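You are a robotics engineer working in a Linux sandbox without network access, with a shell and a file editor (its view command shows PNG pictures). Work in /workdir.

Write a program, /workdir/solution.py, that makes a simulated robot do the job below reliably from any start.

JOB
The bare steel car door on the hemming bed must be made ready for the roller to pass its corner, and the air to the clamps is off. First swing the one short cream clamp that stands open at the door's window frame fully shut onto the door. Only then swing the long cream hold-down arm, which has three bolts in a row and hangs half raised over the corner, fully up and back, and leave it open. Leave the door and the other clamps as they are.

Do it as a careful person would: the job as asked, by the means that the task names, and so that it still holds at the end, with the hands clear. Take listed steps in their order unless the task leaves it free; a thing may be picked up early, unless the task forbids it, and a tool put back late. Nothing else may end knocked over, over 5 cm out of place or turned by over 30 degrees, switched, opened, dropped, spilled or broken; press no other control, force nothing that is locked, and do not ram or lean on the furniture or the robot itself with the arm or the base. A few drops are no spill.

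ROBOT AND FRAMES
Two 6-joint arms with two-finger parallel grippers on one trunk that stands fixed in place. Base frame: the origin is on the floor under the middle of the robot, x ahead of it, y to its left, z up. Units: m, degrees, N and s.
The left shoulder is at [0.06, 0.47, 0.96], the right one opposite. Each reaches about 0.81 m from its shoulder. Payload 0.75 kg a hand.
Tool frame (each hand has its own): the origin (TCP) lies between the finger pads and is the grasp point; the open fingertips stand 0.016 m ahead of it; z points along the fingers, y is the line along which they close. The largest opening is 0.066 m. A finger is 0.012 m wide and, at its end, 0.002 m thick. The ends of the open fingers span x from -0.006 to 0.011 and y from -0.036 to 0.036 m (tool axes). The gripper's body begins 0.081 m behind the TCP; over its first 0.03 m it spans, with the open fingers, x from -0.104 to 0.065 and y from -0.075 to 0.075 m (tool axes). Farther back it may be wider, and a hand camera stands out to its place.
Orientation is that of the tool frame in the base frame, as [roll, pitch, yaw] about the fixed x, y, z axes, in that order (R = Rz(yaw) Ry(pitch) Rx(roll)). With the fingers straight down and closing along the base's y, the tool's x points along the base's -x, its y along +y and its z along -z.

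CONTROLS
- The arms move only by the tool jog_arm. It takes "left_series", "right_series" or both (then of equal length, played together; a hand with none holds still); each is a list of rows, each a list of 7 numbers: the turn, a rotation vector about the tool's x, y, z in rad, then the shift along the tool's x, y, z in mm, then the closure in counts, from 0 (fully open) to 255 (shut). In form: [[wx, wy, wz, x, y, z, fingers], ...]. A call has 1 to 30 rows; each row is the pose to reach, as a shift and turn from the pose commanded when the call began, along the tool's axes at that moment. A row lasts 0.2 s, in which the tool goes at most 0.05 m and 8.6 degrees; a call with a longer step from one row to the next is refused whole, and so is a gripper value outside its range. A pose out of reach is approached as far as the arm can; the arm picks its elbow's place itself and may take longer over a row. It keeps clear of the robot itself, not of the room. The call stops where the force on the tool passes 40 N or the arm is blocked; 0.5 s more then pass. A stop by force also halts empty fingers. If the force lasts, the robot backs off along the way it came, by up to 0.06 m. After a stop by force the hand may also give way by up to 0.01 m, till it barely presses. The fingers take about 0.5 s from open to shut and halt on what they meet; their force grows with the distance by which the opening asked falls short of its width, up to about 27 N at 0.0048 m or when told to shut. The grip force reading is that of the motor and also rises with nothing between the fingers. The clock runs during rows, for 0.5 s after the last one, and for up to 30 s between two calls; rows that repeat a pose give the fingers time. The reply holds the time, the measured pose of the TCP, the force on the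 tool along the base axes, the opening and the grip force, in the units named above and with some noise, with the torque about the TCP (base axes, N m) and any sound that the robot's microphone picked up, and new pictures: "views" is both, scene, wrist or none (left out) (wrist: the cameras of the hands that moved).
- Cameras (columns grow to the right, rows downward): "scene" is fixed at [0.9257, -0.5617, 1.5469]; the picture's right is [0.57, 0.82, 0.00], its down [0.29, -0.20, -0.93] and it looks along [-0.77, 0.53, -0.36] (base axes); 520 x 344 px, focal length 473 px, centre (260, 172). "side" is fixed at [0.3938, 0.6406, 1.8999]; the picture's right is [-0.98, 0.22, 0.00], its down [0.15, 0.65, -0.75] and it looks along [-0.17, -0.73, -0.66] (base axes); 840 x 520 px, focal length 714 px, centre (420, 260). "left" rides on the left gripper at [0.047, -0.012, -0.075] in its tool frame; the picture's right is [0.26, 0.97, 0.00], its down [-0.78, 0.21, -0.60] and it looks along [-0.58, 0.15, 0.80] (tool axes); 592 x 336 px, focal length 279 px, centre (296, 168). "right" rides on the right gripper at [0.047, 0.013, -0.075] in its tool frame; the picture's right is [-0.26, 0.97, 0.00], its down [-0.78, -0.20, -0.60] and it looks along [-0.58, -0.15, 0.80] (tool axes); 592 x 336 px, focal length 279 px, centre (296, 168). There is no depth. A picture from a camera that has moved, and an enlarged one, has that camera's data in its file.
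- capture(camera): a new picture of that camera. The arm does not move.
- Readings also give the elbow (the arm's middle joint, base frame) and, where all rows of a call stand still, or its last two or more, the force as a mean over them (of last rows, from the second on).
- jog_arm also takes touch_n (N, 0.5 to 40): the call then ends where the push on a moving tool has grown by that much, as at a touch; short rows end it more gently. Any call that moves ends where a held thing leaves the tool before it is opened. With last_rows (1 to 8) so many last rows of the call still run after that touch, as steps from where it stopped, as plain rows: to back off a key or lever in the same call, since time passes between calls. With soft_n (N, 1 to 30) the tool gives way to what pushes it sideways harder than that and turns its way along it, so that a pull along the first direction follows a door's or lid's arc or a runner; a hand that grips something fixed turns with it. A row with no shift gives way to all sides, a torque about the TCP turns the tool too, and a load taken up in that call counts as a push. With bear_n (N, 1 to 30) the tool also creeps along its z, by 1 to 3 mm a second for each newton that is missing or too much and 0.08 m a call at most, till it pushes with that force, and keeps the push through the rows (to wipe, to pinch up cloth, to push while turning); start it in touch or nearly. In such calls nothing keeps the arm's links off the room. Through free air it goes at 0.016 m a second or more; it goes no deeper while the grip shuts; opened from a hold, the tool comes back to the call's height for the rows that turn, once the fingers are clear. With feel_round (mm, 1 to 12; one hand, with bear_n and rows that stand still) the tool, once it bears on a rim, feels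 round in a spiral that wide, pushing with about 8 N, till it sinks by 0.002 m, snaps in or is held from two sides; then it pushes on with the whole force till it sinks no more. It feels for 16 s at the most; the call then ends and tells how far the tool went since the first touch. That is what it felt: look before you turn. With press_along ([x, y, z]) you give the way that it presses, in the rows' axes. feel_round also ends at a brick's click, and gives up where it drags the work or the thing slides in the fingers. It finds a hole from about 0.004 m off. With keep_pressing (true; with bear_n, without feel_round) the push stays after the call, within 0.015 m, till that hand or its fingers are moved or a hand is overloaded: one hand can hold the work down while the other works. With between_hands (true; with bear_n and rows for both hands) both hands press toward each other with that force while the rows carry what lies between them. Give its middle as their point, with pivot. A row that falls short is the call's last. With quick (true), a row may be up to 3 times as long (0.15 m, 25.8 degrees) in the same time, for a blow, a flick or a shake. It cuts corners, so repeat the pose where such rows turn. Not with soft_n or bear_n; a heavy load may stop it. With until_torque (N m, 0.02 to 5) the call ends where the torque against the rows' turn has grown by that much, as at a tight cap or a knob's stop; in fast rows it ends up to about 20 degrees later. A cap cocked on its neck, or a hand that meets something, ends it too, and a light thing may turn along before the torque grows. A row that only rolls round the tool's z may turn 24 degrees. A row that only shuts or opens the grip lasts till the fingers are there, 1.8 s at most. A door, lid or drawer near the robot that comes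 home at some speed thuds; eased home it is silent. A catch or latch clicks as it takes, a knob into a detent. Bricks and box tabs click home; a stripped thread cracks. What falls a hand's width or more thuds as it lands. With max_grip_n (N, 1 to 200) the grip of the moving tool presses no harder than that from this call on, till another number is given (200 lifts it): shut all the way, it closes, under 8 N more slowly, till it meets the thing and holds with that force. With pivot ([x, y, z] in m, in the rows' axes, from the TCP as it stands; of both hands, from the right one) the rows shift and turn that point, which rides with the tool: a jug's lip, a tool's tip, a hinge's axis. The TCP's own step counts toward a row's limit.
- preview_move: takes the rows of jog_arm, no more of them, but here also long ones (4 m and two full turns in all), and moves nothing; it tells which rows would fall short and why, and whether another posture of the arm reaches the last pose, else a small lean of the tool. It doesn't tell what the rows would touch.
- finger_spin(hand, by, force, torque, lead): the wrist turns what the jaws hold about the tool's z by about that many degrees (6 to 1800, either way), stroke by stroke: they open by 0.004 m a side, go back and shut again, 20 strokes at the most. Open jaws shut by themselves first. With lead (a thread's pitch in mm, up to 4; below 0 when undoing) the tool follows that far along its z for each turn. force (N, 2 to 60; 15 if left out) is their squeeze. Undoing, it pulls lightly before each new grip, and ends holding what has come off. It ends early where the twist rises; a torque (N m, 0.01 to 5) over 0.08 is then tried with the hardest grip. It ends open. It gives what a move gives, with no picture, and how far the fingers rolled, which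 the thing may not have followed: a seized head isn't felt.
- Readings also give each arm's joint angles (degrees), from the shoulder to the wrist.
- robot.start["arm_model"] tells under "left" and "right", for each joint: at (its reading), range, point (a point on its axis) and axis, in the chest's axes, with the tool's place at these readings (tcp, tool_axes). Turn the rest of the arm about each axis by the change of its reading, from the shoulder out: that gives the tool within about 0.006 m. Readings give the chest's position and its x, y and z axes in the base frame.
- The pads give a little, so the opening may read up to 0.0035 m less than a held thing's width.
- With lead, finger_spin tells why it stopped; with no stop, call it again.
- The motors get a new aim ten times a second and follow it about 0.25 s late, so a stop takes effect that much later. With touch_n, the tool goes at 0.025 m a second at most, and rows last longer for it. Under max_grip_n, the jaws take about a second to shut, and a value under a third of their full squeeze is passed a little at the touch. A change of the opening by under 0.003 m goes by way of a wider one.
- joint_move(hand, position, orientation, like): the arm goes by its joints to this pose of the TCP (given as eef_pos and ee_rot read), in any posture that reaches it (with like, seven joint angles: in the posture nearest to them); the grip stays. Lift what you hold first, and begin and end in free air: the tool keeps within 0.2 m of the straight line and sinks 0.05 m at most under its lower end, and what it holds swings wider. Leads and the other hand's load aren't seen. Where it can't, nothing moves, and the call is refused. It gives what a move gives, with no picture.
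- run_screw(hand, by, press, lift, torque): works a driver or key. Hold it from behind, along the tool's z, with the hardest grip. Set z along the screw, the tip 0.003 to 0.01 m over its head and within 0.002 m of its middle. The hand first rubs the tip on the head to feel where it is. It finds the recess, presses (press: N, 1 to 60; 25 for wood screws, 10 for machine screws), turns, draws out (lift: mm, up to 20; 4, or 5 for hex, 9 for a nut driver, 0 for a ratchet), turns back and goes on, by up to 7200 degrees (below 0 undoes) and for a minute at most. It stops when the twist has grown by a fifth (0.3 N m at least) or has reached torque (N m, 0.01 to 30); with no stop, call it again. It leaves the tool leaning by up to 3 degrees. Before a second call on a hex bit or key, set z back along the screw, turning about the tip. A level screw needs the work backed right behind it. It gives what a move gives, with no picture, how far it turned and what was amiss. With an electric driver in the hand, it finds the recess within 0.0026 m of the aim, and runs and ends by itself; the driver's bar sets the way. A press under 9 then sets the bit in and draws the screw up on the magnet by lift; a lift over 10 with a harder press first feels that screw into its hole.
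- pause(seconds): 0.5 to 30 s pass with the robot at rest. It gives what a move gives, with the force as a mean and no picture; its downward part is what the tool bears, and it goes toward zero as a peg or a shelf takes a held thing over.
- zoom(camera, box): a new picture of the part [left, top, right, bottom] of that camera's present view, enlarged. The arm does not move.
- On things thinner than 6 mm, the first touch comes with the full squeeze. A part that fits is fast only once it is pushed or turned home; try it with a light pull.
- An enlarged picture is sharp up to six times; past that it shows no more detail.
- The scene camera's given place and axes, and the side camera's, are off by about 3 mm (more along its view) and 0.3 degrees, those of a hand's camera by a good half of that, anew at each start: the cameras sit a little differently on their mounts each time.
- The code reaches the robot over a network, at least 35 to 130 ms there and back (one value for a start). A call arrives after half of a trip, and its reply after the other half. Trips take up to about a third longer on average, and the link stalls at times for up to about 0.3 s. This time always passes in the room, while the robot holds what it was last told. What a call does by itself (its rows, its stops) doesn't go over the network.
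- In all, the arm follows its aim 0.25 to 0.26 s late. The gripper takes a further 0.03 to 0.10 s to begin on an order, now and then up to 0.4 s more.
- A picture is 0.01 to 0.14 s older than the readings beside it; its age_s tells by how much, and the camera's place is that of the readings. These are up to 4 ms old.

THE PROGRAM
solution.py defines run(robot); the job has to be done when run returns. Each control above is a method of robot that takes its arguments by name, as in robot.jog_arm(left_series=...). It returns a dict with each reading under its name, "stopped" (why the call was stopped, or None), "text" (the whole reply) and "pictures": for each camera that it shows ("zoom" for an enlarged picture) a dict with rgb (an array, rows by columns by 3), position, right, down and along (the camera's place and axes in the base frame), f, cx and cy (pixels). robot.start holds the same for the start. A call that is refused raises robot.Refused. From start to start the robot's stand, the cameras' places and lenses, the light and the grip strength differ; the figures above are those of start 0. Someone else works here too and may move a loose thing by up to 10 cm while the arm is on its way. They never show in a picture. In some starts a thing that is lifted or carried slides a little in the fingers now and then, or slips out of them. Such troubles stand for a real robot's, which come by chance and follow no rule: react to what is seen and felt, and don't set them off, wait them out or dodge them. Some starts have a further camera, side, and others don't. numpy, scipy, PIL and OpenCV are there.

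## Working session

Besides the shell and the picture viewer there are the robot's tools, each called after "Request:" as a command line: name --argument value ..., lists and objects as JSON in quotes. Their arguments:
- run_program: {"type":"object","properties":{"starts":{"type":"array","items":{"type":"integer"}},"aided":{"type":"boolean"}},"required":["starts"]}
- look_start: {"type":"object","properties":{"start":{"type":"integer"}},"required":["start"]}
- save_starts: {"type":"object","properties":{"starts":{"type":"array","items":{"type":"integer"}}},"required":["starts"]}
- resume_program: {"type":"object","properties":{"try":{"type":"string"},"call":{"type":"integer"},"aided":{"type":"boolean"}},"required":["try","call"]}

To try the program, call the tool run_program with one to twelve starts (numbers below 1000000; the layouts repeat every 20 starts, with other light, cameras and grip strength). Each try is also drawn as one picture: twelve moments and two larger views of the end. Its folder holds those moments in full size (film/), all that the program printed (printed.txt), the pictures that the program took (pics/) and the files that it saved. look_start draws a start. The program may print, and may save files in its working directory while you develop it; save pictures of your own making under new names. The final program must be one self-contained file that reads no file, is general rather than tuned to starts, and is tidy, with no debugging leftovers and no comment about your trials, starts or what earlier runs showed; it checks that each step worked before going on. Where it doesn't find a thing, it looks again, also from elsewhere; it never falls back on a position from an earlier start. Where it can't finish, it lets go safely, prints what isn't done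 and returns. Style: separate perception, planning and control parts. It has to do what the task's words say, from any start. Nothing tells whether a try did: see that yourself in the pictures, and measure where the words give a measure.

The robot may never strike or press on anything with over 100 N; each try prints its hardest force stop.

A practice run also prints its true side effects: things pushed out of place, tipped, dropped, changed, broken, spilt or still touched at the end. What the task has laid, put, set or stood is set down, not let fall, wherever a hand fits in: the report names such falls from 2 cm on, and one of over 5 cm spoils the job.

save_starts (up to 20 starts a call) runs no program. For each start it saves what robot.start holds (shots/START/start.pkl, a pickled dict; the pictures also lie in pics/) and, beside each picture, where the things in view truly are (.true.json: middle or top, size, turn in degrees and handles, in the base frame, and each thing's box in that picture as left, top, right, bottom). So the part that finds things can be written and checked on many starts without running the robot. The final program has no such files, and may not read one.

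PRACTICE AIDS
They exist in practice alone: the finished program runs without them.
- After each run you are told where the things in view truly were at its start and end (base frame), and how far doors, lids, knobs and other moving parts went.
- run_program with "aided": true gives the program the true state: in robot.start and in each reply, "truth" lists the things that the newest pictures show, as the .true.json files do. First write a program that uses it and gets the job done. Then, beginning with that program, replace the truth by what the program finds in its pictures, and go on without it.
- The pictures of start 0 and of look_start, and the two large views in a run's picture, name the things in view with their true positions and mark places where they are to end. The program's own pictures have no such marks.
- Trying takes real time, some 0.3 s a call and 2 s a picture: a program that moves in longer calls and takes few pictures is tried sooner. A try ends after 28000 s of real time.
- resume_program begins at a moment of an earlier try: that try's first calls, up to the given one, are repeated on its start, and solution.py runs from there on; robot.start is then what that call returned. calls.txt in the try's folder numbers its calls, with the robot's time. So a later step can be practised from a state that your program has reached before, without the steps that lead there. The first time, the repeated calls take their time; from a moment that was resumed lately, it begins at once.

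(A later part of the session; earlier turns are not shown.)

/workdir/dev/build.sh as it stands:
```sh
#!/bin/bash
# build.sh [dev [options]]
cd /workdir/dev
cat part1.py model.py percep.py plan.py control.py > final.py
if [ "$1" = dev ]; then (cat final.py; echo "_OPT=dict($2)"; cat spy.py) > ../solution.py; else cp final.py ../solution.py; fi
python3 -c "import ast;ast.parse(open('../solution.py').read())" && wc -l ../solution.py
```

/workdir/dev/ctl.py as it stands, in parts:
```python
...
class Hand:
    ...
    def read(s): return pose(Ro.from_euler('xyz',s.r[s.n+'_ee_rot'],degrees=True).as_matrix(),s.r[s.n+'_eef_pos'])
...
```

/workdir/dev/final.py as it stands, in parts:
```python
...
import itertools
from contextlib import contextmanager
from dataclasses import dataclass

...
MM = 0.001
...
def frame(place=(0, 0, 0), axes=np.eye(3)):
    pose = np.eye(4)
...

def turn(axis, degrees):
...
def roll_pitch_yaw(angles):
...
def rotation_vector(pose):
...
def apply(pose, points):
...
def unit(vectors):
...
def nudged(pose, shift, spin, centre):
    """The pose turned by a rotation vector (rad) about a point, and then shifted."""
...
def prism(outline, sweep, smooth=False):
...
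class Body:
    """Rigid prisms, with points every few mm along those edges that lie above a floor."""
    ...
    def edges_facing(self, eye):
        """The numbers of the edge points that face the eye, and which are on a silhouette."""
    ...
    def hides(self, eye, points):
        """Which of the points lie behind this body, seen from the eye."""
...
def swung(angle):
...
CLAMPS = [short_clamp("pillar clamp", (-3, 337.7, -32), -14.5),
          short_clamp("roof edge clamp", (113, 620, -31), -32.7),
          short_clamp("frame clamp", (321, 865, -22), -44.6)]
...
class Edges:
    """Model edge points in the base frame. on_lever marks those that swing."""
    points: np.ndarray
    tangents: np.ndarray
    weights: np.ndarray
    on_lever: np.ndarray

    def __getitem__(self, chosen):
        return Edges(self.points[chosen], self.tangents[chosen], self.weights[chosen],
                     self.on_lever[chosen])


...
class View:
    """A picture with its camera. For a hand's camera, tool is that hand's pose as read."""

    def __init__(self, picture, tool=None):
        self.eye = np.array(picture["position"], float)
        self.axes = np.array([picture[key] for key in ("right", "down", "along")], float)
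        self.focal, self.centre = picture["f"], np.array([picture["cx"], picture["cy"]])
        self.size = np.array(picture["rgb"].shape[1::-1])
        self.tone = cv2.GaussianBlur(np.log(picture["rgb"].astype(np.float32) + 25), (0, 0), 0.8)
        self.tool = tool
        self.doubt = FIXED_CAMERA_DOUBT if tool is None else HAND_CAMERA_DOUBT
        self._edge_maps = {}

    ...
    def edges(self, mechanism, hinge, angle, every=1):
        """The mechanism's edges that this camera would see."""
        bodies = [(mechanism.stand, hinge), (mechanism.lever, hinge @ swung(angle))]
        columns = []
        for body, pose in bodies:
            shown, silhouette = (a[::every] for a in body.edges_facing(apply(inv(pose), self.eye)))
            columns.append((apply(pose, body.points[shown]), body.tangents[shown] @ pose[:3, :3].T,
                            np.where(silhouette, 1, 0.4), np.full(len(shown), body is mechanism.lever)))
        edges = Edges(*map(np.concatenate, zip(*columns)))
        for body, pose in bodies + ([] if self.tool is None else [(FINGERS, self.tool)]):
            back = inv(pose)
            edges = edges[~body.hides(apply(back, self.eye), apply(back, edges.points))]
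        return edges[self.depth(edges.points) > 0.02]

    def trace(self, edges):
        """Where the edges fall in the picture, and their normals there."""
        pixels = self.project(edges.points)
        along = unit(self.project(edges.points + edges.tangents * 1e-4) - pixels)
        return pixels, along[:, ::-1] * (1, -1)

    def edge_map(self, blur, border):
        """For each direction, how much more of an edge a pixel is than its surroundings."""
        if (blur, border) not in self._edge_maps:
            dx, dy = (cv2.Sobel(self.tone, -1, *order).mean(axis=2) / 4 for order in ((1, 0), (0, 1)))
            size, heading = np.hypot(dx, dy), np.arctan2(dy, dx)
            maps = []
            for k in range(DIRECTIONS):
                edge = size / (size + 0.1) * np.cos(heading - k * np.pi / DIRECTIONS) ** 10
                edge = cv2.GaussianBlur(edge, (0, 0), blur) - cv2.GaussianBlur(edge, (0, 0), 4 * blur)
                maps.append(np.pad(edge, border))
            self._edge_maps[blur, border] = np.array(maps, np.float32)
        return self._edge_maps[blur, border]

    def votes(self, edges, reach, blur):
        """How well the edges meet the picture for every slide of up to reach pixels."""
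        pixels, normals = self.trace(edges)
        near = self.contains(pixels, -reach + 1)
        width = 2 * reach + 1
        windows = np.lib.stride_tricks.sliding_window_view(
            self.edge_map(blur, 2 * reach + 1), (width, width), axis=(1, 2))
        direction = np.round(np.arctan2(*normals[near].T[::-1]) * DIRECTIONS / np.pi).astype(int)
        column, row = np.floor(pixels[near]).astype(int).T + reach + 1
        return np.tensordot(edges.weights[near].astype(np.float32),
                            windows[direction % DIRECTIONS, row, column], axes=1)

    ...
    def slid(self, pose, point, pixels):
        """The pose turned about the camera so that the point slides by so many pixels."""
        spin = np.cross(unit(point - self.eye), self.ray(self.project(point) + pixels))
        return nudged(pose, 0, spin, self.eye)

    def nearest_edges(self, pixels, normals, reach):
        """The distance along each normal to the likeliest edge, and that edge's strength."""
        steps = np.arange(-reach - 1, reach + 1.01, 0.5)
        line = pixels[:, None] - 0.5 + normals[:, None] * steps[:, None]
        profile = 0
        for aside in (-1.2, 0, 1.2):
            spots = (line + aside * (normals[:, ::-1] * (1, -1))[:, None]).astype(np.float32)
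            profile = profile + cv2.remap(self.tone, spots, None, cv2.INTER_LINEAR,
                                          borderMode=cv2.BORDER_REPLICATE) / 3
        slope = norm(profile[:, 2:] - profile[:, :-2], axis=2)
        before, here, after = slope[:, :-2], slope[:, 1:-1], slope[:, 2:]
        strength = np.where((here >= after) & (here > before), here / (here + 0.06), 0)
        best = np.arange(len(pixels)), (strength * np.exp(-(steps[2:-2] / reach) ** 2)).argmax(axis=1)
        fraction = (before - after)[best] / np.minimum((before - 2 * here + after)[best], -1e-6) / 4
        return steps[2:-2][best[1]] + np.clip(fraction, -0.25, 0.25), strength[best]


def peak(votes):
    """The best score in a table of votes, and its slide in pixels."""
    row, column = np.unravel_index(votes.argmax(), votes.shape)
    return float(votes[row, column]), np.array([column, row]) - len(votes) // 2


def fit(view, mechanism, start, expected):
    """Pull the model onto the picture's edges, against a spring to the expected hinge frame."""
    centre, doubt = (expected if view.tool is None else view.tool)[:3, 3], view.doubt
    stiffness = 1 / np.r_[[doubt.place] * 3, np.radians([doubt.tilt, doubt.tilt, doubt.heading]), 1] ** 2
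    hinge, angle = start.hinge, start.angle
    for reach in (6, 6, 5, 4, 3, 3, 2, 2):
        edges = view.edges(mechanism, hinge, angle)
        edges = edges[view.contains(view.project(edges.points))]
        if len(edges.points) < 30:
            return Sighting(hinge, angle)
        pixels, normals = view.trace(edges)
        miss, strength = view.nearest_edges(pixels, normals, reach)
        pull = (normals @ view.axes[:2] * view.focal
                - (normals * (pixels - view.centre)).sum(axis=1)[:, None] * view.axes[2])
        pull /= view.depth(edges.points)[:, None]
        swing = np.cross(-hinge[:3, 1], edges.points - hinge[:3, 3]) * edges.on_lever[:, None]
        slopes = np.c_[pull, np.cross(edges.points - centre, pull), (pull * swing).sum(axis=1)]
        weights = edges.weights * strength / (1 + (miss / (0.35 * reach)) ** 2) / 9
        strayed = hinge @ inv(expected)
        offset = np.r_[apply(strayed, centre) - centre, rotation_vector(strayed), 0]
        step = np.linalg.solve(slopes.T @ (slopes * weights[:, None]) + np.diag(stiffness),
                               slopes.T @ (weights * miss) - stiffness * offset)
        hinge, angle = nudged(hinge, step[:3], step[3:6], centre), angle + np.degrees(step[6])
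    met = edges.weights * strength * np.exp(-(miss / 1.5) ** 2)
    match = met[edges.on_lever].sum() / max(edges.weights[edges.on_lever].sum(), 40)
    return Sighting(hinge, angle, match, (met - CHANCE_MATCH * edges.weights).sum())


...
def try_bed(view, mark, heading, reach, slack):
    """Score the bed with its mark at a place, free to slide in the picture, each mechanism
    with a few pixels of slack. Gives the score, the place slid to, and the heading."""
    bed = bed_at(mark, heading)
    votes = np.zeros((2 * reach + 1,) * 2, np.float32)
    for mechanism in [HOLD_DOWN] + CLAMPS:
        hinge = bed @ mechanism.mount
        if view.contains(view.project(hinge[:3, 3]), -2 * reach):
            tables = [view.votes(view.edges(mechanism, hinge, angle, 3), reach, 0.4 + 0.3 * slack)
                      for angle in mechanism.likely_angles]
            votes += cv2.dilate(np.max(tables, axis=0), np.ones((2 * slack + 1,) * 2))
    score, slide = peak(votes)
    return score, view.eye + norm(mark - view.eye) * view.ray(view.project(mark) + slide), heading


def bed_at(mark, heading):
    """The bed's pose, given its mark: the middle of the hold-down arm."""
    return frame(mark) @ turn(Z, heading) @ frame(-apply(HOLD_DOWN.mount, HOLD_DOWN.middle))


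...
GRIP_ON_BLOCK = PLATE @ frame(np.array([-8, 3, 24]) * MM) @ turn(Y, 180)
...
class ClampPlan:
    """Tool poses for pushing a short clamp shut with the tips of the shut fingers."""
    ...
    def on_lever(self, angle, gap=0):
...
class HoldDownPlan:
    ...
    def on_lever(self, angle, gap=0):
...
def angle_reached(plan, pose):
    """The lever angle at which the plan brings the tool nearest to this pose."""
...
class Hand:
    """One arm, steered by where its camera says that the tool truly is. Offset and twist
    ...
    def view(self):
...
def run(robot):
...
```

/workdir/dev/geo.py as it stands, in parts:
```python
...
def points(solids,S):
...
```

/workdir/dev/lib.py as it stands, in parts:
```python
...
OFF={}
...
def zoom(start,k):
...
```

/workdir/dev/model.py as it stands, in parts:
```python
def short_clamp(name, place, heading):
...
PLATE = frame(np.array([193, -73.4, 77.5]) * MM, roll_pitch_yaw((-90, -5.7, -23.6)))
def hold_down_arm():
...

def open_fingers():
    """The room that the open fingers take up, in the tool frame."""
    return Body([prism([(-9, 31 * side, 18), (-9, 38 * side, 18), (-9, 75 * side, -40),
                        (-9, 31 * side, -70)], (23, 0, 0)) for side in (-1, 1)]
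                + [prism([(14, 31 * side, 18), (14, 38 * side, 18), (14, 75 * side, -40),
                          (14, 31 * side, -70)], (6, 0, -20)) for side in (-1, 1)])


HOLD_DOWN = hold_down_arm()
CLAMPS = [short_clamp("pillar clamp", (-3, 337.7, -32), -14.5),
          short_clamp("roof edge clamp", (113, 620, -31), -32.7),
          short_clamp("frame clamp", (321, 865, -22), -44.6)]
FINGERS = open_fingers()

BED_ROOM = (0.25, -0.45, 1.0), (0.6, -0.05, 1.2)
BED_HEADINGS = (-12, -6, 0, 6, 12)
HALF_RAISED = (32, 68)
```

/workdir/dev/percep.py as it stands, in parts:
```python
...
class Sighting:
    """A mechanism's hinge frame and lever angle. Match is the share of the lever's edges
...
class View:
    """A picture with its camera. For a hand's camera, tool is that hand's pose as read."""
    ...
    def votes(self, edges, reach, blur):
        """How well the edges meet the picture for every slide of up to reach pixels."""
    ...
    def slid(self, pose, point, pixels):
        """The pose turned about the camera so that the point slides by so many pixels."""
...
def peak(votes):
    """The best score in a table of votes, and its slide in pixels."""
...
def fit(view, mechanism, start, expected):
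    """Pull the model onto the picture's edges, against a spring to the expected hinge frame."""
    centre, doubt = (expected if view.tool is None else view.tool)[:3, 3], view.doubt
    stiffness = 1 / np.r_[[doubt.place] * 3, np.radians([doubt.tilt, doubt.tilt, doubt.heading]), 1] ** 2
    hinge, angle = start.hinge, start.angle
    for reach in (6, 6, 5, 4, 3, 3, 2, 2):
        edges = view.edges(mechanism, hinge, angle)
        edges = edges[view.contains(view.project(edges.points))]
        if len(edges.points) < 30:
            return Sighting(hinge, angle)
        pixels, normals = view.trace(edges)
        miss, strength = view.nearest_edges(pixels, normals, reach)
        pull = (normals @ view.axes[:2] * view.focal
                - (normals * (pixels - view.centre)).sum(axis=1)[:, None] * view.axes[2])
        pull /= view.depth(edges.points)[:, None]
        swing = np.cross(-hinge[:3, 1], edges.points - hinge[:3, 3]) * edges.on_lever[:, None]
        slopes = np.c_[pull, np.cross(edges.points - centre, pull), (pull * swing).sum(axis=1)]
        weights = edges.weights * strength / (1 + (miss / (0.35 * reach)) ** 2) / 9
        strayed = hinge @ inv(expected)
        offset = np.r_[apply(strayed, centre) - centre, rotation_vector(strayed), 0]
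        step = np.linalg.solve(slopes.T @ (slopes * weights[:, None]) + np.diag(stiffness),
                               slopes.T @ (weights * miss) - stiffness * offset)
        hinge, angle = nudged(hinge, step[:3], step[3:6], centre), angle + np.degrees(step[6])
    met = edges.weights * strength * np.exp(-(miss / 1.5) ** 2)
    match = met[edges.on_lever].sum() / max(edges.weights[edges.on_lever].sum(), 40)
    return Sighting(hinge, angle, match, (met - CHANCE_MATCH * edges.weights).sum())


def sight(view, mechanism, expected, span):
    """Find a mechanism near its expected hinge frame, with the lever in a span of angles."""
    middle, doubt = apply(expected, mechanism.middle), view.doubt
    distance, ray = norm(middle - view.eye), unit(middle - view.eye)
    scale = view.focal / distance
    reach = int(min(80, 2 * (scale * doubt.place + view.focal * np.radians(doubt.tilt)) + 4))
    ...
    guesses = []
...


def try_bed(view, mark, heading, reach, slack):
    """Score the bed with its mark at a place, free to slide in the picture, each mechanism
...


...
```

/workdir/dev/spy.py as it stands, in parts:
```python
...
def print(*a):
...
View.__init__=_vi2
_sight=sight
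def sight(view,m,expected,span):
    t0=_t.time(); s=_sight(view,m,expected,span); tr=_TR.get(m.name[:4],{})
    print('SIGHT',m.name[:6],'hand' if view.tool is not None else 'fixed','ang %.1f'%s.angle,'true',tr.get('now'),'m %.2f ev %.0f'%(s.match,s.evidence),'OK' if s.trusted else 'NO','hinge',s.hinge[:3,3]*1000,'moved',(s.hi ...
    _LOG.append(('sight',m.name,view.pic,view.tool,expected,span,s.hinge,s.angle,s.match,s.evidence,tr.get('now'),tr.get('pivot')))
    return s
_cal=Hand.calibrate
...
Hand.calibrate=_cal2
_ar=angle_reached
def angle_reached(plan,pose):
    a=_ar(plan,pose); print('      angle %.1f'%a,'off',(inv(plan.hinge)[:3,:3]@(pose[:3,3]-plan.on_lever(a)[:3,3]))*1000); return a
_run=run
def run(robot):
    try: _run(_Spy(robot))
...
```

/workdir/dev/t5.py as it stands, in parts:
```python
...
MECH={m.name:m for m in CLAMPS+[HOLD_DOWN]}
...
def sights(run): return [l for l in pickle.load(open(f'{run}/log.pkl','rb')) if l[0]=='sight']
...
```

```bash
cd /workdir/dev; python3 - <<'E'
s=open('percep.py').read()
a=s.index('def sight(view'); b=s.index('def try_bed')
s=s[:a]+'''def guess(view, mechanism, around, span, fineness):
    """The likeliest sightings on a grid of rolls, distances and lever angles."""
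    middle, doubt = apply(around, mechanism.middle), view.doubt
    distance, ray = norm(middle - view.eye), unit(middle - view.eye)
    scale = view.focal / distance
    reach = 2 * (scale * doubt.place + view.focal * np.radians(doubt.tilt))
    steps = np.array([-1.3, 0, 1.3]) / fineness
    rolls = np.radians(doubt.tilt) * steps if doubt.tilt > 2 else [0]
    count = 2 + int(np.radians(span[1] - span[0]) * mechanism.length * scale / 8 * fineness)
    guesses = []
    for roll, deeper, angle in itertools.product(rolls, doubt.place * steps, np.linspace(*span, count)):
        hinge = nudged(around, deeper * ray, roll * ray, middle)
        edges = view.edges(mechanism, hinge, angle, every=2)
        score, slide = peak(view.votes(edges, int(min(reach, 80) / fineness), max(1.0, 1.2 * MM * scale)))
        guesses.append((score, Sighting(view.slid(hinge, middle, slide), angle)))
    return [sighting for _, sighting in sorted(guesses, key=by_score)[-6:]]


def sight(view, mechanism, expected, span):
    """Find a mechanism near its expected hinge frame, with the lever in a span of angles."""
    def best_fit(guesses):
        return max((fit(view, mechanism, start, expected) for start in guesses),
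                   key=lambda found: found.evidence)

    rough = best_fit(guess(view, mechanism, expected, span, 1))
    nearby = np.clip(rough.angle + np.array([-1, 1]) * 1.2 / mechanism.length, *span)
    return best_fit([rough] + guess(view, mechanism, rough.hinge, nearby, 1.5))


'''+s[b:]
s=s.replace("for reach in (6, 6, 5, 4, 3, 3, 2, 2):","for reach in (9, 8, 6, 5, 4, 3, 3, 2, 2):")
open('percep.py','w').write(s)
E
./build.sh dev; cat > t7.py <<'E'
from t5 import *
from lib import OFF
from multiprocessing import Pool
import os
cv2.setNumThreads(1)
def one(run):
    st=int(run.split('start')[1]); rng=np.random.default_rng(st); out=[]
    for l in sights(run):
        if l[3] is None or (l[1][0]=='p' and l[10]<50): continue
        m=MECH[l[1]]; v=View(l[2],l[3]); true=l[10]
        kind=m.name[0]+('%.0f'%(5*round(true/5)))+('b' if l[5][1]-l[5][0]<5 else '')
        s=fit(v,m,Sighting(l[6],true),l[4]); s=fit(v,m,s,l[4])
        e=nudged(s.hinge,unit(rng.normal(size=3))*0.022,unit(rng.normal(size=3))*np.radians(7),l[3][:3,3])
        t0=time.time(); p=sight(v,m,e,l[5]); P=apply(swung(true),np.array([0.074,0,0.02]) if m is not HOLD_DOWN else GRIP_ON_BLOCK[:3,3])
        P2=apply(swung(p.angle-s.angle),P)
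        out.append((kind,'pert',st,p.angle-true,p.match,p.evidence,norm(apply(p.hinge,P2)-apply(s.hinge,P))*1000,time.time()-t0,s.match))
    return out
if __name__=='__main__':
    with Pool(2) as p: R=sum(p.map(one,sorted(glob.glob('../runs/00[78]_start*')),1),[])
    for kind in sorted({r[0] for r in R}):
        A=np.array([r[2:] for r in R if r[0]==kind])
        print('%-8s n%2d ang %5.1f..%5.1f  match %.2f..%.2f ev %4.0f..%4.0f  dist %.1f..%.1f  %.1fs'%(kind,len(A),A[:,1].min(),A[:,1].max(),A[:,2].min(),A[:,2].max(),A[:,3].min(),A[:,3].max(),A[:,4].min(),A[:,4].max(),A[:,5].mean()))
    print(['%s %d a%.0f m%.2f(%.2f) ev%.0f d%.0f'%(r[0],r[2],r[3],r[4],r[8],r[5],r[6]) for r in R if r[6]>5])
E
export OMP_NUM_THREADS=1 OPENBLAS_NUM_THREADS=1; time python3 t7.py
```

```text
868 ../solution.py
l55      n13 ang  -0.6..  1.4  match 0.60..0.71 ev  267.. 340  dist 0.1..0.5  3.9s
l55b     n13 ang  -3.4..  3.1  match 0.51..0.66 ev   82.. 127  dist 0.1..8.7  1.2s
l95      n13 ang  -1.6..  0.9  match 0.56..0.67 ev  246.. 304  dist 0.1..0.6  2.7s
p100     n13 ang -78.0..  5.8  match 0.39..0.75 ev   79.. 167  dist 0.0..96.6  2.0s
['p100 100 a-56 m0.40(0.47) ev85 d67', 'p100 101 a-76 m0.43(0.66) ev87 d80', 'p100 103 a4 m0.75(0.61) ev153 d5', 'p100 107 a-62 m0.41(0.66) ev79 d80', 'l55b 107 a-1 m0.66(0.34) ev127 d9', 'p100 19 a-78 m0.39(0.64) ev79 d97']
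real	1m11.954s
user	2m3.659s
sys	0m1.813s
```

```bash
cd /workdir/dev; (cat final.py; cat <<'E'


def run(robot):
    np.set_printoptions(precision=1,suppress=True,linewidth=200)
    h=Hand(robot,'left')
    bed=frame([t for t in robot.start['truth'] if t['name'].startswith('long')][0]['pivot'])
    for c in CLAMPS:
        p=ClampPlan(c,bed); rows=[]
        for T in (p.gate,p.on_lever(100),p.on_lever(0)):
            s=inv(h.commanded)@T; rows.append(np.r_[rotation_vector(s),s[:3,3]/MM].tolist()+[0])
        r=robot.preview_move(left_series=rows)
        print(c.name,{k:v for k,v in r.items() if k not in('truth','pictures')})
    r=robot.capture(camera='left'); print(list(r))
E
) > ../solution.py
```

```text
(no output)
```

Request:
run_program --starts '[10]' --aided true

```text
start 10: the program ran to its end; ended at 0 s after 4 calls; force stops 0; side effects: none; picture: runs/009_start10/film.png
truly, at the start (base frame, m): pillar clamp middle [0.334, 0.114, 1.01], turned to 100.0 degrees (shut 0.0, open 100.0); long hold-down arm middle [0.396, -0.198, 1.138], turned to 56.0 degrees (shut 0.0, open 95.0); roof edge clamp middle [0.496, 0.372, 0.979], turned to -0.2 degrees (shut 0.0, open 100.0); left guide roller middle [0.15, 0.825, 0.993], turned to -0.0 degrees (shut 0.0, open 360.0)
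truly, at the end (base frame, m): pillar clamp middle [0.334, 0.114, 1.01], turned to 100.0 degrees (shut 0.0, open 100.0); long hold-down arm middle [0.396, -0.198, 1.138], turned to 56.0 degrees (shut 0.0, open 95.0); roof edge clamp middle [0.496, 0.372, 0.979], turned to -0.2 degrees (shut 0.0, open 100.0); left guide roller middle [0.15, 0.825, 0.993], turned to -0.0 degrees (shut 0.0, open 360.0)
truly, parts that move: pillar clamp turns from 0 (shut) to 100 (open) degrees: 100 at the start, 100 to 100 on the way, 100 at the end; long hold-down arm turns from 0 (shut) to 95 (open) degrees: 56 at the start, 56 to 56 on the way, 56 at the end; roof edge clamp turns from 0 (shut) to 100 (open) degrees: -0.2 at the start, -0.2 to -0.2 on the way, -0.2 at the end; left guide roller turns from 0 (shut) to 360 (open) degrees: -0 at the start, -0 to -0 on the way, -0 at the end
pillar clamp {'stopped': None, 'text': 'every row is in reach', 'every row is in reach': ''}
roof edge clamp {'stopped': None, 'text': 'every row is in reach', 'every row is in reach': ''}
frame clamp {'stopped': None, 'text': 'left hand would fall short: row 1, 2, 3 (row 1: the arm is stretched; short by 0.092 m and 12.0 degrees; no clear posture reaches the last pose from here)', 'left hand would fall short': 'row 1, 2, 3 (row 1: the arm is stretched; short by 0.092 m and 12.0 degrees; no clear posture reaches the last pose from here)'}
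['stopped', 'text', 'taken', 'truth', 'pictures']
```

```bash
cd /workdir/dev; cat > percep.py <<'E'


# ---------------------------------------------------------------------------- perception

DIRECTIONS = 12
CHANCE_MATCH = 0.2
CLOSE_UP_PIXELS_PER_METRE = 1100
LEAST_OPEN_ANGLE = 20


@dataclass(frozen=True)
class Doubt:
    """How far a kind of camera may misplace a hinge frame, and how well a model must match
    its picture to be believed."""
    place: float
    tilt: float
    heading: float
    least_match: float


FIXED_CAMERA = Doubt(place=0.015, tilt=0.4, heading=3, least_match=0.33)
HAND_CAMERA = Doubt(place=0.012, tilt=4, heading=4, least_match=0.52)


@dataclass(frozen=True)
class Edges:
    """Model edge points in the base frame. on_lever marks those that swing."""
    points: np.ndarray
    tangents: np.ndarray
    weights: np.ndarray
    on_lever: np.ndarray

    def __getitem__(self, chosen):
        return Edges(self.points[chosen], self.tangents[chosen], self.weights[chosen],
                     self.on_lever[chosen])


@dataclass(frozen=True)
class Sighting:
    """A mechanism's hinge frame and lever angle. Evidence counts the model's edges that the
    picture shows, beyond chance; it is trusted if enough of the lever's are among them."""
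    hinge: np.ndarray
    angle: float
    evidence: float = -np.inf
    trusted: bool = False

    def agrees_with(self, other):
        return (min(self.evidence, other.evidence) > 0 and abs(self.angle - other.angle) < 4
                and norm(self.hinge[:3, 3] - other.hinge[:3, 3]) < 0.01)


class View:
    """A picture with its camera. For a hand's camera, tool is that hand's pose as read."""

    def __init__(self, picture, tool=None):
        self.eye = np.array(picture["position"], float)
        self.axes = np.array([picture[key] for key in ("right", "down", "along")], float)
        self.focal, self.centre = picture["f"], np.array([picture["cx"], picture["cy"]])
        self.size = np.array(picture["rgb"].shape[1::-1])
        self.tone = cv2.GaussianBlur(np.log(picture["rgb"].astype(np.float32) + 25), (0, 0), 0.8)
        self.tool = tool
        self.doubt = FIXED_CAMERA if tool is None else HAND_CAMERA
        self._edge_maps = {}

    def depth(self, points):
        return (points - self.eye) @ self.axes[2]

    def project(self, points):
        local = (points - self.eye) @ self.axes.T
        return self.centre + self.focal * local[..., :2] / np.maximum(local[..., 2:], 1e-3)

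    def ray(self, pixel):
        return unit(np.r_[(pixel - self.centre) / self.focal, 1] @ self.axes)

    def contains(self, pixels, margin=2):
        return ((pixels > margin) & (pixels < self.size - margin)).all(axis=-1)

    def error_centre(self, hinge):
        """The point about which this camera's error turns a hinge frame."""
        return (hinge if self.tool is None else self.tool)[:3, 3]

    def slid(self, pose, point, pixels):
        """The pose turned about the camera so that the point slides by so many pixels."""
        spin = np.cross(unit(point - self.eye), self.ray(self.project(point) + pixels))
        return nudged(pose, 0, spin, self.eye)

    def edges(self, mechanism, hinge, angle, every=1):
        """The mechanism's edges that this camera would see."""
        bodies = [(mechanism.stand, hinge), (mechanism.lever, hinge @ swung(angle))]
        columns = []
        for body, pose in bodies:
            shown, silhouette = (a[::every] for a in body.edges_facing(apply(inv(pose), self.eye)))
            columns.append((apply(pose, body.points[shown]),
                            body.tangents[shown] @ pose[:3, :3].T,
                            np.where(silhouette, 1, 0.4),
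                            np.full(len(shown), body is mechanism.lever)))
        edges = Edges(*map(np.concatenate, zip(*columns)))
        for body, pose in bodies + ([] if self.tool is None else [(FINGERS, self.tool)]):
            back = inv(pose)
            edges = edges[~body.hides(apply(back, self.eye), apply(back, edges.points))]
        return edges[self.depth(edges.points) > 0.02]

    def trace(self, edges):
        """Where the edges fall in the picture, and their normals there."""
        pixels = self.project(edges.points)
        along = unit(self.project(edges.points + edges.tangents * 1e-4) - pixels)
        return pixels, along[:, ::-1] * (1, -1)

    def edge_map(self, blur, border):
        """For each direction, how much more of an edge a pixel is than its surroundings."""
        if (blur, border) not in self._edge_maps:
            dx, dy = (cv2.Sobel(self.tone, -1, *way).mean(axis=2) / 4 for way in ((1, 0), (0, 1)))
            size, heading = np.hypot(dx, dy), np.arctan2(dy, dx)
            maps = []
            for k in range(DIRECTIONS):
                edge = size / (size + 0.1) * np.cos(heading - k * np.pi / DIRECTIONS) ** 10
                sharp, wide = (cv2.GaussianBlur(edge, (0, 0), b) for b in (blur, 4 * blur))
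                maps.append(np.pad(sharp - wide, border))
            self._edge_maps[blur, border] = np.array(maps, np.float32)
        return self._edge_maps[blur, border]

    def votes(self, edges, reach, blur):
        """How well the edges meet the picture for every slide of up to reach pixels."""
        pixels, normals = self.trace(edges)
        near = self.contains(pixels, -reach + 1)
        width = 2 * reach + 1
        windows = np.lib.stride_tricks.sliding_window_view(
            self.edge_map(blur, width), (width, width), axis=(1, 2))
        direction = np.round(np.arctan2(*normals[near].T[::-1]) * DIRECTIONS / np.pi).astype(int)
        column, row = np.floor(pixels[near]).astype(int).T + reach + 1
        return np.tensordot(edges.weights[near].astype(np.float32),
                            windows[direction % DIRECTIONS, row, column], axes=1)

    def nearest_edges(self, pixels, normals, reach):
        """The distance along each normal to the likeliest edge, and that edge's strength."""
        steps = np.arange(-reach - 1, reach + 1.01, 0.5)
        line = pixels[:, None] - 0.5 + normals[:, None] * steps[:, None]
        along = (normals[:, ::-1] * (1, -1))[:, None]
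        profile = np.mean([cv2.remap(self.tone, (line + aside * along).astype(np.float32), None,
                                     cv2.INTER_LINEAR, borderMode=cv2.BORDER_REPLICATE)
                           for aside in (-1.2, 0, 1.2)], axis=0)
        slope, steps = norm(profile[:, 2:] - profile[:, :-2], axis=2), steps[2:-2]
        before, here, after = slope[:, :-2], slope[:, 1:-1], slope[:, 2:]
        strength = np.where((here >= after) & (here > before), here / (here + 0.06), 0)
        best = np.arange(len(pixels)), (strength * np.exp(-(steps / reach) ** 2)).argmax(axis=1)
        between = (before - after)[best] / np.minimum((before - 2 * here + after)[best], -1e-6) / 4
        return steps[best[1]] + np.clip(between, -0.25, 0.25), strength[best]


def by_score(entry):
    return entry[0]


def peak(votes):
    """The best score in a table of votes, and its slide in pixels."""
    row, column = np.unravel_index(votes.argmax(), votes.shape)
    return float(votes[row, column]), np.array([column, row]) - len(votes) // 2


def guess(view, mechanism, around, span, fineness):
    """The likeliest sightings on a grid of rolls, distances and lever angles."""
    middle, doubt = apply(around, mechanism.middle), view.doubt
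    ray, scale = unit(middle - view.eye), view.focal / norm(middle - view.eye)
    reach = min(2 * (scale * doubt.place + view.focal * np.radians(doubt.tilt)), 80)
    steps = np.array([-1.3, 0, 1.3]) / fineness
    rolls = np.radians(doubt.tilt) * steps if doubt.tilt > 2 else [0]
    tip_pixels = np.radians(span[1] - span[0]) * mechanism.length * scale
    angles = np.linspace(*span, 2 + int(tip_pixels / 8 * fineness))
    guesses = []
    for roll, deeper, angle in itertools.product(rolls, doubt.place * steps, angles):
        hinge = nudged(around, deeper * ray, roll * ray, middle)
        edges = view.edges(mechanism, hinge, angle, every=2)
        score, slide = peak(view.votes(edges, int(reach / fineness), max(1.0, 1.2 * MM * scale)))
        guesses.append((score, Sighting(view.slid(hinge, middle, slide), angle)))
    return [sighting for _, sighting in sorted(guesses, key=by_score)[-6:]]


def fit(view, mechanism, start, expected):
    """Pull the model onto the picture's edges, against a spring to the expected hinge frame."""
    centre, doubt = view.error_centre(expected), view.doubt
    give = np.r_[[doubt.place] * 3, np.radians([doubt.tilt, doubt.tilt, doubt.heading]), 1]
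    hinge, angle = start.hinge, start.angle
    for reach in (9, 8, 6, 5, 4, 3, 3, 2, 2):
        edges = view.edges(mechanism, hinge, angle)
        edges = edges[view.contains(view.project(edges.points))]
        if len(edges.points) < 30:
            return Sighting(hinge, angle)
        pixels, normals = view.trace(edges)
        miss, strength = view.nearest_edges(pixels, normals, reach)
        pull = (normals @ view.axes[:2] * view.focal
                - (normals * (pixels - view.centre)).sum(axis=1)[:, None] * view.axes[2])
        pull /= view.depth(edges.points)[:, None]
        sweep = np.cross(-hinge[:3, 1], edges.points - hinge[:3, 3]) * edges.on_lever[:, None]
        slopes = np.c_[pull, np.cross(edges.points - centre, pull), (pull * sweep).sum(axis=1)]
        weights = edges.weights * strength / (1 + (miss / (0.35 * reach)) ** 2) / 9
        strayed = hinge @ inv(expected)
        offset = np.r_[apply(strayed, centre) - centre, rotation_vector(strayed), 0]
        step = np.linalg.solve(slopes.T @ (slopes * weights[:, None]) + np.diag(give ** -2),
                               slopes.T @ (weights * miss) - offset / give ** 2)
        hinge, angle = nudged(hinge, step[:3], step[3:6], centre), angle + np.degrees(step[6])
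    met = edges.weights * strength * np.exp(-(miss / 1.5) ** 2)
    match = met[edges.on_lever].sum() / max(edges.weights[edges.on_lever].sum(), 60)
    evidence = (met - CHANCE_MATCH * edges.weights).sum()
    return Sighting(hinge, angle, evidence, match > doubt.least_match)


def sight(view, mechanism, expected, span):
    """Find a mechanism near its expected hinge frame, with the lever in a span of angles."""
    def best_fit(guesses):
        return max((fit(view, mechanism, start, expected) for start in guesses),
                   key=lambda found: found.evidence)

    rough = best_fit(guess(view, mechanism, expected, span, fineness=1))
    nearby = np.clip(rough.angle + np.array([-1.2, 1.2]) / mechanism.length, *span)
    return best_fit([rough] + guess(view, mechanism, rough.hinge, nearby, fineness=1.5))


def bed_at(mark, heading):
    """The bed's pose, given its mark: the middle of the hold-down arm."""
    return frame(mark) @ turn(Z, heading) @ frame(-apply(HOLD_DOWN.mount, HOLD_DOWN.middle))


def try_bed(view, mark, heading, reach, slack):
    """Score the bed with its mark at a place, free to slide in the picture, each mechanism
    with a few pixels of slack. Gives the score, the place slid to, and the heading."""
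    bed = bed_at(mark, heading)
    votes = np.zeros((2 * reach + 1,) * 2, np.float32)
    for mechanism in [HOLD_DOWN] + CLAMPS:
        hinge = bed @ mechanism.mount
        if view.contains(view.project(hinge[:3, 3]), -2 * reach):
            tables = [view.votes(view.edges(mechanism, hinge, angle, 3), reach, 0.4 + 0.3 * slack)
                      for angle in mechanism.likely_angles]
            votes += cv2.dilate(np.max(tables, axis=0), np.ones((2 * slack + 1,) * 2))
    score, slide = peak(votes)
    return score, view.eye + norm(mark - view.eye) * view.ray(view.project(mark) + slide), heading


def propose_beds(view, count=3):
    """The likeliest poses of the bed, from a search of the room before the robot."""
    reach = 32
    pixels = itertools.product(*(np.arange(reach, side + reach, 2 * reach) for side in view.size))
    rough = []
    for pixel, distance in itertools.product(pixels, np.geomspace(0.2, 2.5, 30)):
        mark = view.eye + distance * view.ray(np.array(pixel))
        if norm(mark - np.clip(mark, *SEARCH_ROOM)) < reach * distance / view.focal:
            rough += [try_bed(view, mark, heading, reach, 3) for heading in SEARCH_HEADINGS]
    fine = []
    while rough and len(fine) < count:
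        _, mark, heading = max(rough, key=by_score)
        rough = [r for r in rough if norm(view.project(r[1]) - view.project(mark)) > 12]
        nearby = itertools.product(np.arange(0.88, 1.13, 0.02), heading + np.arange(-6, 7, 3))
        fine.append(max((try_bed(view, view.eye + scale * (mark - view.eye), turned, 8, 1)
                         for scale, turned in nearby), key=by_score))
    return [bed_at(mark, heading) for _, mark, heading in sorted(fine, key=by_score)[::-1]]


def sight_enlarged(robot, camera, view, mechanism, bed, span):
    """Sight a mechanism on the bed in an enlarged part of a camera's present view."""
    hinge = bed @ mechanism.mount
    middle = apply(hinge, mechanism.middle)
    if view.depth(middle) < 0.05 or not view.contains(view.project(middle)):
        return Sighting(hinge, span[0])
    share = np.clip(view.focal / view.depth(middle) / CLOSE_UP_PIXELS_PER_METRE, 1 / 6, 1)
    half = view.size / 2 * share
    pixel = np.clip(view.project(middle), half, view.size - half)
    reply = robot.zoom(camera=camera, box=np.r_[pixel - half, pixel + half].astype(int).tolist())
    return sight(View(reply["pictures"]["zoom"], view.tool), mechanism, hinge, span)


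def find_bed(robot, camera, view):
    """The bed's pose, the hold-down arm's angle, and the clamps: first those that look open,
    then the unseen, then those that look shut. None if the view doesn't show the arm."""
    for proposed in propose_beds(view):
        arm = sight_enlarged(robot, camera, view, HOLD_DOWN, proposed, HALF_RAISED)
        if arm.trusted:
            break
    else:
        return None
    bed = arm.hinge @ inv(HOLD_DOWN.mount)

    def rank(clamp):
        seen = sight_enlarged(robot, camera, view, clamp, bed, (0, clamp.travel))
        return 1 if not seen.trusted else 0 if seen.angle > LEAST_OPEN_ANGLE else 2

    levelled = nudged(bed, 0, np.cross(bed[:3, 2], Z), view.error_centre(arm.hinge))
    return levelled, arm.angle, sorted(CLAMPS, key=rank)
E
python3 - <<'E'
m=open('model.py').read()
m=m[:m.index('def open_fingers')]+'''def open_fingers():
    """The room that the open fingers take up, in the tool frame."""
    outline = [(31, 18), (38, 18), (75, -40), (31, -70)]
    return Body([prism([(x, y * side, z) for y, z in outline], sweep)
                 for side in (-1, 1) for x, sweep in ((-9, (23, 0, 0)), (14, (6, 0, -20)))])


HOLD_DOWN = hold_down_arm()
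CLAMPS = [short_clamp("pillar clamp", (-3, 337.7, -32), -14.5),
          short_clamp("roof edge clamp", (113, 620, -31), -32.7),
          short_clamp("frame clamp", (321, 865, -22), -44.6)]
FINGERS = open_fingers()

HALF_RAISED = (32, 68)
SEARCH_ROOM = (0.25, -0.45, 1.0), (0.6, -0.05, 1.2)
SEARCH_HEADINGS = (-12, -6, 0, 6, 12)
'''
open('model.py','w').write(m)
p=open('part1.py').read()
p=p.replace("from contextlib import contextmanager\n","")
open('part1.py','w').write(p)
E
cat > plan.py <<'E'


# ------------------------------------------------------------------------------ planning

FINGERTIP = np.array([2.5, 0, 16]) * MM
PUSH_POINT = np.array([74, 0, 21]) * MM
GRIP_ON_BLOCK = PLATE @ frame(np.array([-8, 3, 24]) * MM) @ turn(Y, 180)
BLOCK_WIDTHS = (0.021, 0.034)


def pitched(place, pitch):
    """A tool pose whose fingers point along x, pitched below the level, and close along y."""
    return frame(place) @ turn(Y, 90 + pitch)


def straight(start, goal, step):
    """Poses along the straight line to the goal, at most a step and 6 degrees apart."""
    shift, spin = goal[:3, 3] - start[:3, 3], rotation_vector(goal @ inv(start))
    count = int(max(norm(shift) / step, np.degrees(norm(spin)) / 6)) + 1
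    return [nudged(start, part * shift, part * spin, start[:3, 3])
            for part in np.arange(1, count + 1) / count]


def survey_pose(side):
    """High over the robot's own stand, with the hand's camera looking out over the bed."""
    return pitched((0.16, 0.3 if side == "left" else -0.3, 1.32), 65)


class Plan:
    """Tool poses for bringing a mechanism's lever to its goal angle. The hand comes in by
    the gate, looks from the viewpoints, and moves the lever through the on_lever poses."""

    def __init__(self, mechanism, bed, goal):
        self.mechanism, self.hinge, self.goal = mechanism, bed @ mechanism.mount, goal
        self.side = "left" if self.hinge[1, 3] > 0 else "right"

    def on_lever(self, angle, gap=0):
        raise NotImplementedError

    def angle_at(self, pose):
        """The lever angle at which the plan brings the tool nearest to this pose."""
        angles = np.arange(-30, self.mechanism.travel + 30, 0.2)
        return min(angles, key=lambda angle: norm((self.on_lever(angle) - pose)[:3, 3]))

    @property
    def degrees_per_metre(self):
        """How the lever's angle changes as the tool moves toward the goal."""
        toward_goal = np.sign(self.goal - self.mechanism.travel / 2)
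        return toward_goal / norm((self.on_lever(1) - self.on_lever(0))[:3, 3])


class ClampPlan(Plan):
    """Push a short clamp shut with the tips of the shut fingers."""

    def __init__(self, clamp, bed):
        super().__init__(clamp, bed, goal=0)
        self.gate = self.hinge @ pitched((-0.11, 0, 0.165), 70)

    def viewpoints(self, angle):
        behind = [pitched((-0.115, 0, 0.11), 70), pitched((-0.105, 0, 0.085), 65),
                  pitched((-0.125, 0.03, 0.13), 72), pitched((-0.125, -0.03, 0.13), 72)]
        above = [pitched((-0.05, 0, 0.135), 80)]
        return [self.hinge @ pose for pose in (behind + above if angle > 45 else above + behind)]

    def on_lever(self, angle, gap=0):
        tip = apply(swung(angle), PUSH_POINT + gap * Z)
        return self.hinge @ pitched(tip, 70 - 0.15 * angle) @ frame(-FINGERTIP)

    def lifted(self, pose):
        """Straight above the pose, out of the lever's sweep."""
        return frame((self.hinge[2, 3] + 0.135 - pose[2, 3]) * Z) @ pose


class HoldDownPlan(Plan):
    """Swing the hold-down arm back, holding the block that bears its three bolts."""

    def __init__(self, bed):
        super().__init__(HOLD_DOWN, bed, goal=HOLD_DOWN.travel)
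        self.bed = bed
        self.gate = bed @ pitched((-0.16, -0.1, 0.23), 65)

    def viewpoints(self, angle):
        lever_aside = 0.145 - 0.002 * angle
        places = (-0.15, 0, 0.2), (-0.17, 0.04, 0.22), (-0.17, -0.04, 0.18), (-0.13, 0, 0.17)
        return [self.bed @ pitched(place + lever_aside * Y, 65) for place in places]

    def on_lever(self, angle, gap=0):
        return self.hinge @ swung(angle) @ GRIP_ON_BLOCK @ frame(-gap * Z)

    def block_viewpoint(self, angle):
        return self.on_lever(angle, gap=0.07) @ turn(Y, 25)
E
cat > control.py <<'E'


# ------------------------------------------------------------------------------- control

OPEN, SHUT = 0, 255
MOST_ROWS = 30
FAST, SLOW, ON_LEVER = 0.03, 0.008, 0.004    # m a row
ATTEMPTS = 4
SEEN_AT_GOAL = 4


class Trouble(Exception):
    """A step didn't work."""


class Hand:
    """One arm, steered by where its camera says that the tool truly is. Offset and twist
    lead from the reading to the true pose; lead makes up for the sag of the joints."""

    def __init__(self, robot, side):
        self.robot, self.side, self.reply = robot, side, robot.start
        self.commanded, self.closure = self.reading, OPEN
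        self.rest = frame(-0.08 * X) @ self.reading
        self.offset, self.twist, self.lead = np.zeros(3), np.eye(4), np.zeros(3)

    @property
    def reading(self):
        place, angles = (self.reply[f"{self.side}_{key}"] for key in ("eef_pos", "ee_rot"))
        return frame(place, roll_pitch_yaw(angles))

    @property
    def pose(self):
        return frame(self.offset) @ self.reading @ self.twist

    @property
    def opening(self):
        return self.reply[f"{self.side}_grip_width"]

    def calibrate(self, true_pose):
        self.offset = true_pose[:3, 3] - self.reading[:3, 3]
        self.twist = frame(axes=self.reading[:3, :3].T @ true_pose[:3, :3])

    def series(self, commands):
        steps = [inv(self.commanded) @ command for command in commands]
        rows = [np.r_[rotation_vector(step), step[:3, 3] / MM].tolist() for step in steps]
        return {f"{self.side}_series": [row + [self.closure] for row in rows]}

    def reaches(self, poses):
        return "fall short" not in self.robot.preview_move(**self.series(poses))["text"]

    def play(self, commands, **options):
        """Play commanded poses, one a row. False if the robot stopped on the way."""
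        for first in range(0, len(commands), MOST_ROWS):
            part = commands[first:first + MOST_ROWS]
            self.reply = self.robot.jog_arm(**self.series(part), **options)
            if self.reply["stopped"]:
                self.commanded = self.reading
                return False
            self.commanded = part[-1]
        return True

    def follow(self, path, step, dwell=0):
        """Go through true poses. False if the robot stopped on the way."""
        commands = [self.commanded]
        for pose in path:
            command = frame(self.lead - self.offset) @ pose @ inv(self.twist)
            commands += straight(commands[-1], command, step)
        return self.play(commands[1:] + commands[-1:] * dwell)

    def move(self, goal, step=FAST, within=0.015):
        """Go straight to a pose through free air, and correct until the tool is there. The
        joints' friction alone can cause a stop, so go on after one while that gains way."""
        left_at_stop = np.inf
        for _ in range(ATTEMPTS):
            went_through = self.follow([goal], step, dwell=2)
            miss = (goal - self.pose)[:3, 3]
            if norm(miss) < within:
                return
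            if went_through and norm(miss) < 0.04:
                self.lead += 0.8 * miss
            elif not went_through and norm(miss) < left_at_stop - 0.005:
                left_at_stop = norm(miss)
            else:
                break
        if norm(miss) > 0.015:
            self.commanded, self.lead = self.reading, np.zeros(3)
            raise Trouble(f"the {self.side} hand fell {norm(miss):.3f} m short of its goal")

    def steer(self, goal, axis):
        """Lean the next commands against a drift along one axis."""
        self.lead += 0.7 * axis * (axis @ (goal - self.pose)[:3, 3])

    def grip(self, closure):
        self.closure = closure
        for _ in range(ATTEMPTS):
            if self.play([self.commanded] * 3, max_grip_n=20):
                return

    def view(self):
        self.reply = self.robot.pause(seconds=0.5)
        return View(self.robot.capture(camera=self.side)["pictures"][self.side], self.reading)


def survey(robot, hands):
    """Find the bed with the fixed cameras; then with the arms moved; then with the hands'."""
    fixed = [camera for camera in ("scene", "side") if camera in robot.start["pictures"]]

    def views():
        for camera in fixed:
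            yield camera, View(robot.start["pictures"][camera])
        for hand in hands.values():
            hand.move(survey_pose(hand.side))
        for camera in fixed:
            yield camera, View(robot.capture(camera=camera)["pictures"][camera])
        for hand in hands.values():
            yield hand.side, hand.view()

    for camera, view in views():
        found = find_bed(robot, camera, view)
        if found:
            return found
    raise Trouble("no camera shows the hold-down arm on the bed")


def look(hand, plan, span):
    """Sight the plan's mechanism from where the hand is."""
    view = hand.view()
    return sight(view, plan.mechanism, hand.reading @ inv(hand.pose) @ plan.hinge, span)


def inspect(hand, plan, angle):
    """Measure the lever's angle with the hand's camera, and with it the hand's true pose.
    A weak sighting counts only when one from another viewpoint agrees with it."""
    weak = []
    for viewpoint in plan.viewpoints(angle):
        hand.move(viewpoint)
        seen = look(hand, plan, (max(angle - 50, 0), plan.mechanism.travel))
        if seen.trusted or any(map(seen.agrees_with, weak)):
            hand.calibrate(plan.hinge @ inv(seen.hinge) @ hand.reading)
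            return seen.angle
        weak.append(seen)
    raise Trouble(f"the {hand.side} hand's camera doesn't find the {plan.mechanism.name}")


def swing(hand, plan, angle, after_leg):
    """Carry the lever along its arc, and then on in short legs until it stalls at its stop.
    Gives the angle reached, and whether the stop was felt."""
    per_metre = plan.degrees_per_metre
    aim, stops, progress = angle, 0, []
    while stops < ATTEMPTS and (aim - plan.goal) / per_metre < 0.045:
        rows = int(np.clip((plan.goal - aim) / per_metre / ON_LEVER - 1, 1, 10))
        aims = aim + per_metre * ON_LEVER * np.arange(1, rows + 1)
        went_through = hand.follow([plan.on_lever(a) for a in aims], SLOW)
        angle = plan.angle_at(hand.pose)
        after_leg(angle)
        if not went_through:
            aim, stops, progress = angle, stops + 1, []
            continue
        aim, progress = aims[-1], progress + [angle / per_metre]
        if len(progress) > 3 and progress[-1] - progress[-4] < 0.003:
            hand.follow([plan.on_lever(angle + 0.005 * per_metre)], SLOW)
            return angle, True
    return angle, False


def push_clamp(hand, plan, angle):
    def keep_on_lever(reached):
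        hand.steer(plan.on_lever(reached), plan.hinge[:3, 1])

    try:
        hand.move(plan.on_lever(angle, gap=0.035))
        hand.grip(SHUT)
        hand.move(plan.on_lever(angle, gap=0.015), SLOW, within=0.004)
        return swing(hand, plan, angle, keep_on_lever)
    finally:
        hand.move(plan.lifted(hand.pose), FAST / 2)
        hand.grip(OPEN)


def raise_hold_down(hand, plan, angle):
    def check_grip(reached):
        if not BLOCK_WIDTHS[0] < hand.opening < BLOCK_WIDTHS[1]:
            raise Trouble(f"the fingers aren't on the block at {reached:.0f} degrees")

    hand.move(plan.block_viewpoint(angle))
    seen = look(hand, plan, (angle - 2, angle + 2))
    true_pose = plan.hinge @ swung(angle - seen.angle) @ inv(seen.hinge) @ hand.reading
    if seen.trusted and norm((true_pose - hand.pose)[:3, 3]) < 0.015:
        hand.calibrate(true_pose)
    try:
        hand.move(plan.on_lever(angle, gap=0.04), SLOW, within=0.008)
        hand.move(plan.on_lever(angle), SLOW, within=0.004)
        hand.grip(SHUT)
        check_grip(angle)
        return swing(hand, plan, angle, check_grip)
    finally:
        hand.grip(OPEN)
        hand.move(plan.on_lever(plan.angle_at(hand.pose), gap=0.07), SLOW, within=0.025)


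def work(hand, plan, angle, stroke):
    """Repeat a stroke until the lever has been both felt and seen at its goal."""
    for _ in range(ATTEMPTS):
        try:
            angle, felt_stop = stroke(hand, plan, angle)
        except Trouble as trouble:
            print(f"Trouble at the {plan.mechanism.name}: {trouble}.")
            felt_stop = False
        angle = inspect(hand, plan, angle)
        if felt_stop and abs(angle - plan.goal) < SEEN_AT_GOAL:
            return
    raise Trouble(f"the {plan.mechanism.name} stays at about {angle:.0f} degrees")


def shut_open_clamp(hands, bed, clamps):
    for plan in (ClampPlan(clamp, bed) for clamp in clamps):
        hand = hands[plan.side]
        if not hand.reaches([plan.gate]):
            continue
        try:
            hand.move(plan.gate)
            angle = inspect(hand, plan, plan.mechanism.travel / 2)
            if angle > LEAST_OPEN_ANGLE:
                return work(hand, plan, angle, push_clamp)
        finally:
            hand.move(hand.rest)
    raise Trouble("no short clamp within reach stands open")


def open_hold_down(hands, bed, angle):
    plan = HoldDownPlan(bed)
    hand = hands[plan.side]
    try:
        hand.move(plan.gate)
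        work(hand, plan, inspect(hand, plan, angle), raise_hold_down)
    finally:
        hand.move(hand.rest)


def run(robot):
    hands = {side: Hand(robot, side) for side in ("right", "left")}
    to_do = "shutting the open clamp and swinging the hold-down arm back"
    try:
        bed, angle, clamps = survey(robot, hands)
        shut_open_clamp(hands, bed, clamps)
        to_do = "swinging the hold-down arm back"
        open_hold_down(hands, bed, angle)
        print("Done: the clamp is shut, the hold-down arm is open and the hands are clear.")
    except (Trouble, robot.Refused) as trouble:
        print(f"Not done: {to_do} ({trouble}).")
E
python3 - <<'E'
s=open('spy.py').read()
s=s.replace("'m %.2f ev %.0f'%(s.match,s.evidence)","'m %.2f ev %.0f'%(_match(view,m,s),s.evidence)").replace("s.angle,s.match,s.evidence","s.angle,_match(view,m,s),s.evidence")
s=s.replace("_sight=sight\n","""_sight=sight
def _match(v,m,s):
    e=v.edges(m,s.hinge,s.angle); e=e[v.contains(v.project(e.points))&e.on_lever]
    if len(e.points)<5: return 0
    mi,st=v.nearest_edges(*v.trace(e),2); return float((e.weights*st*np.exp(-(mi/1.5)**2)).sum()/max(e.weights.sum(),60))
""")
s=s.replace("_ar=angle_reached\ndef angle_reached(plan,pose):","_ar=Plan.angle_at\ndef _ar2(plan,pose):").replace("_run=run\n","Plan.angle_at=_ar2\n_run=run\n")
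open('spy.py','w').write(s)
E
./build.sh dev "noside=1"; awk 'length>100' final.py; python3 -m pyflakes final.py 2>&1 | head
```

```text
895 ../solution.py
python3.13: No module named pyflakes
```

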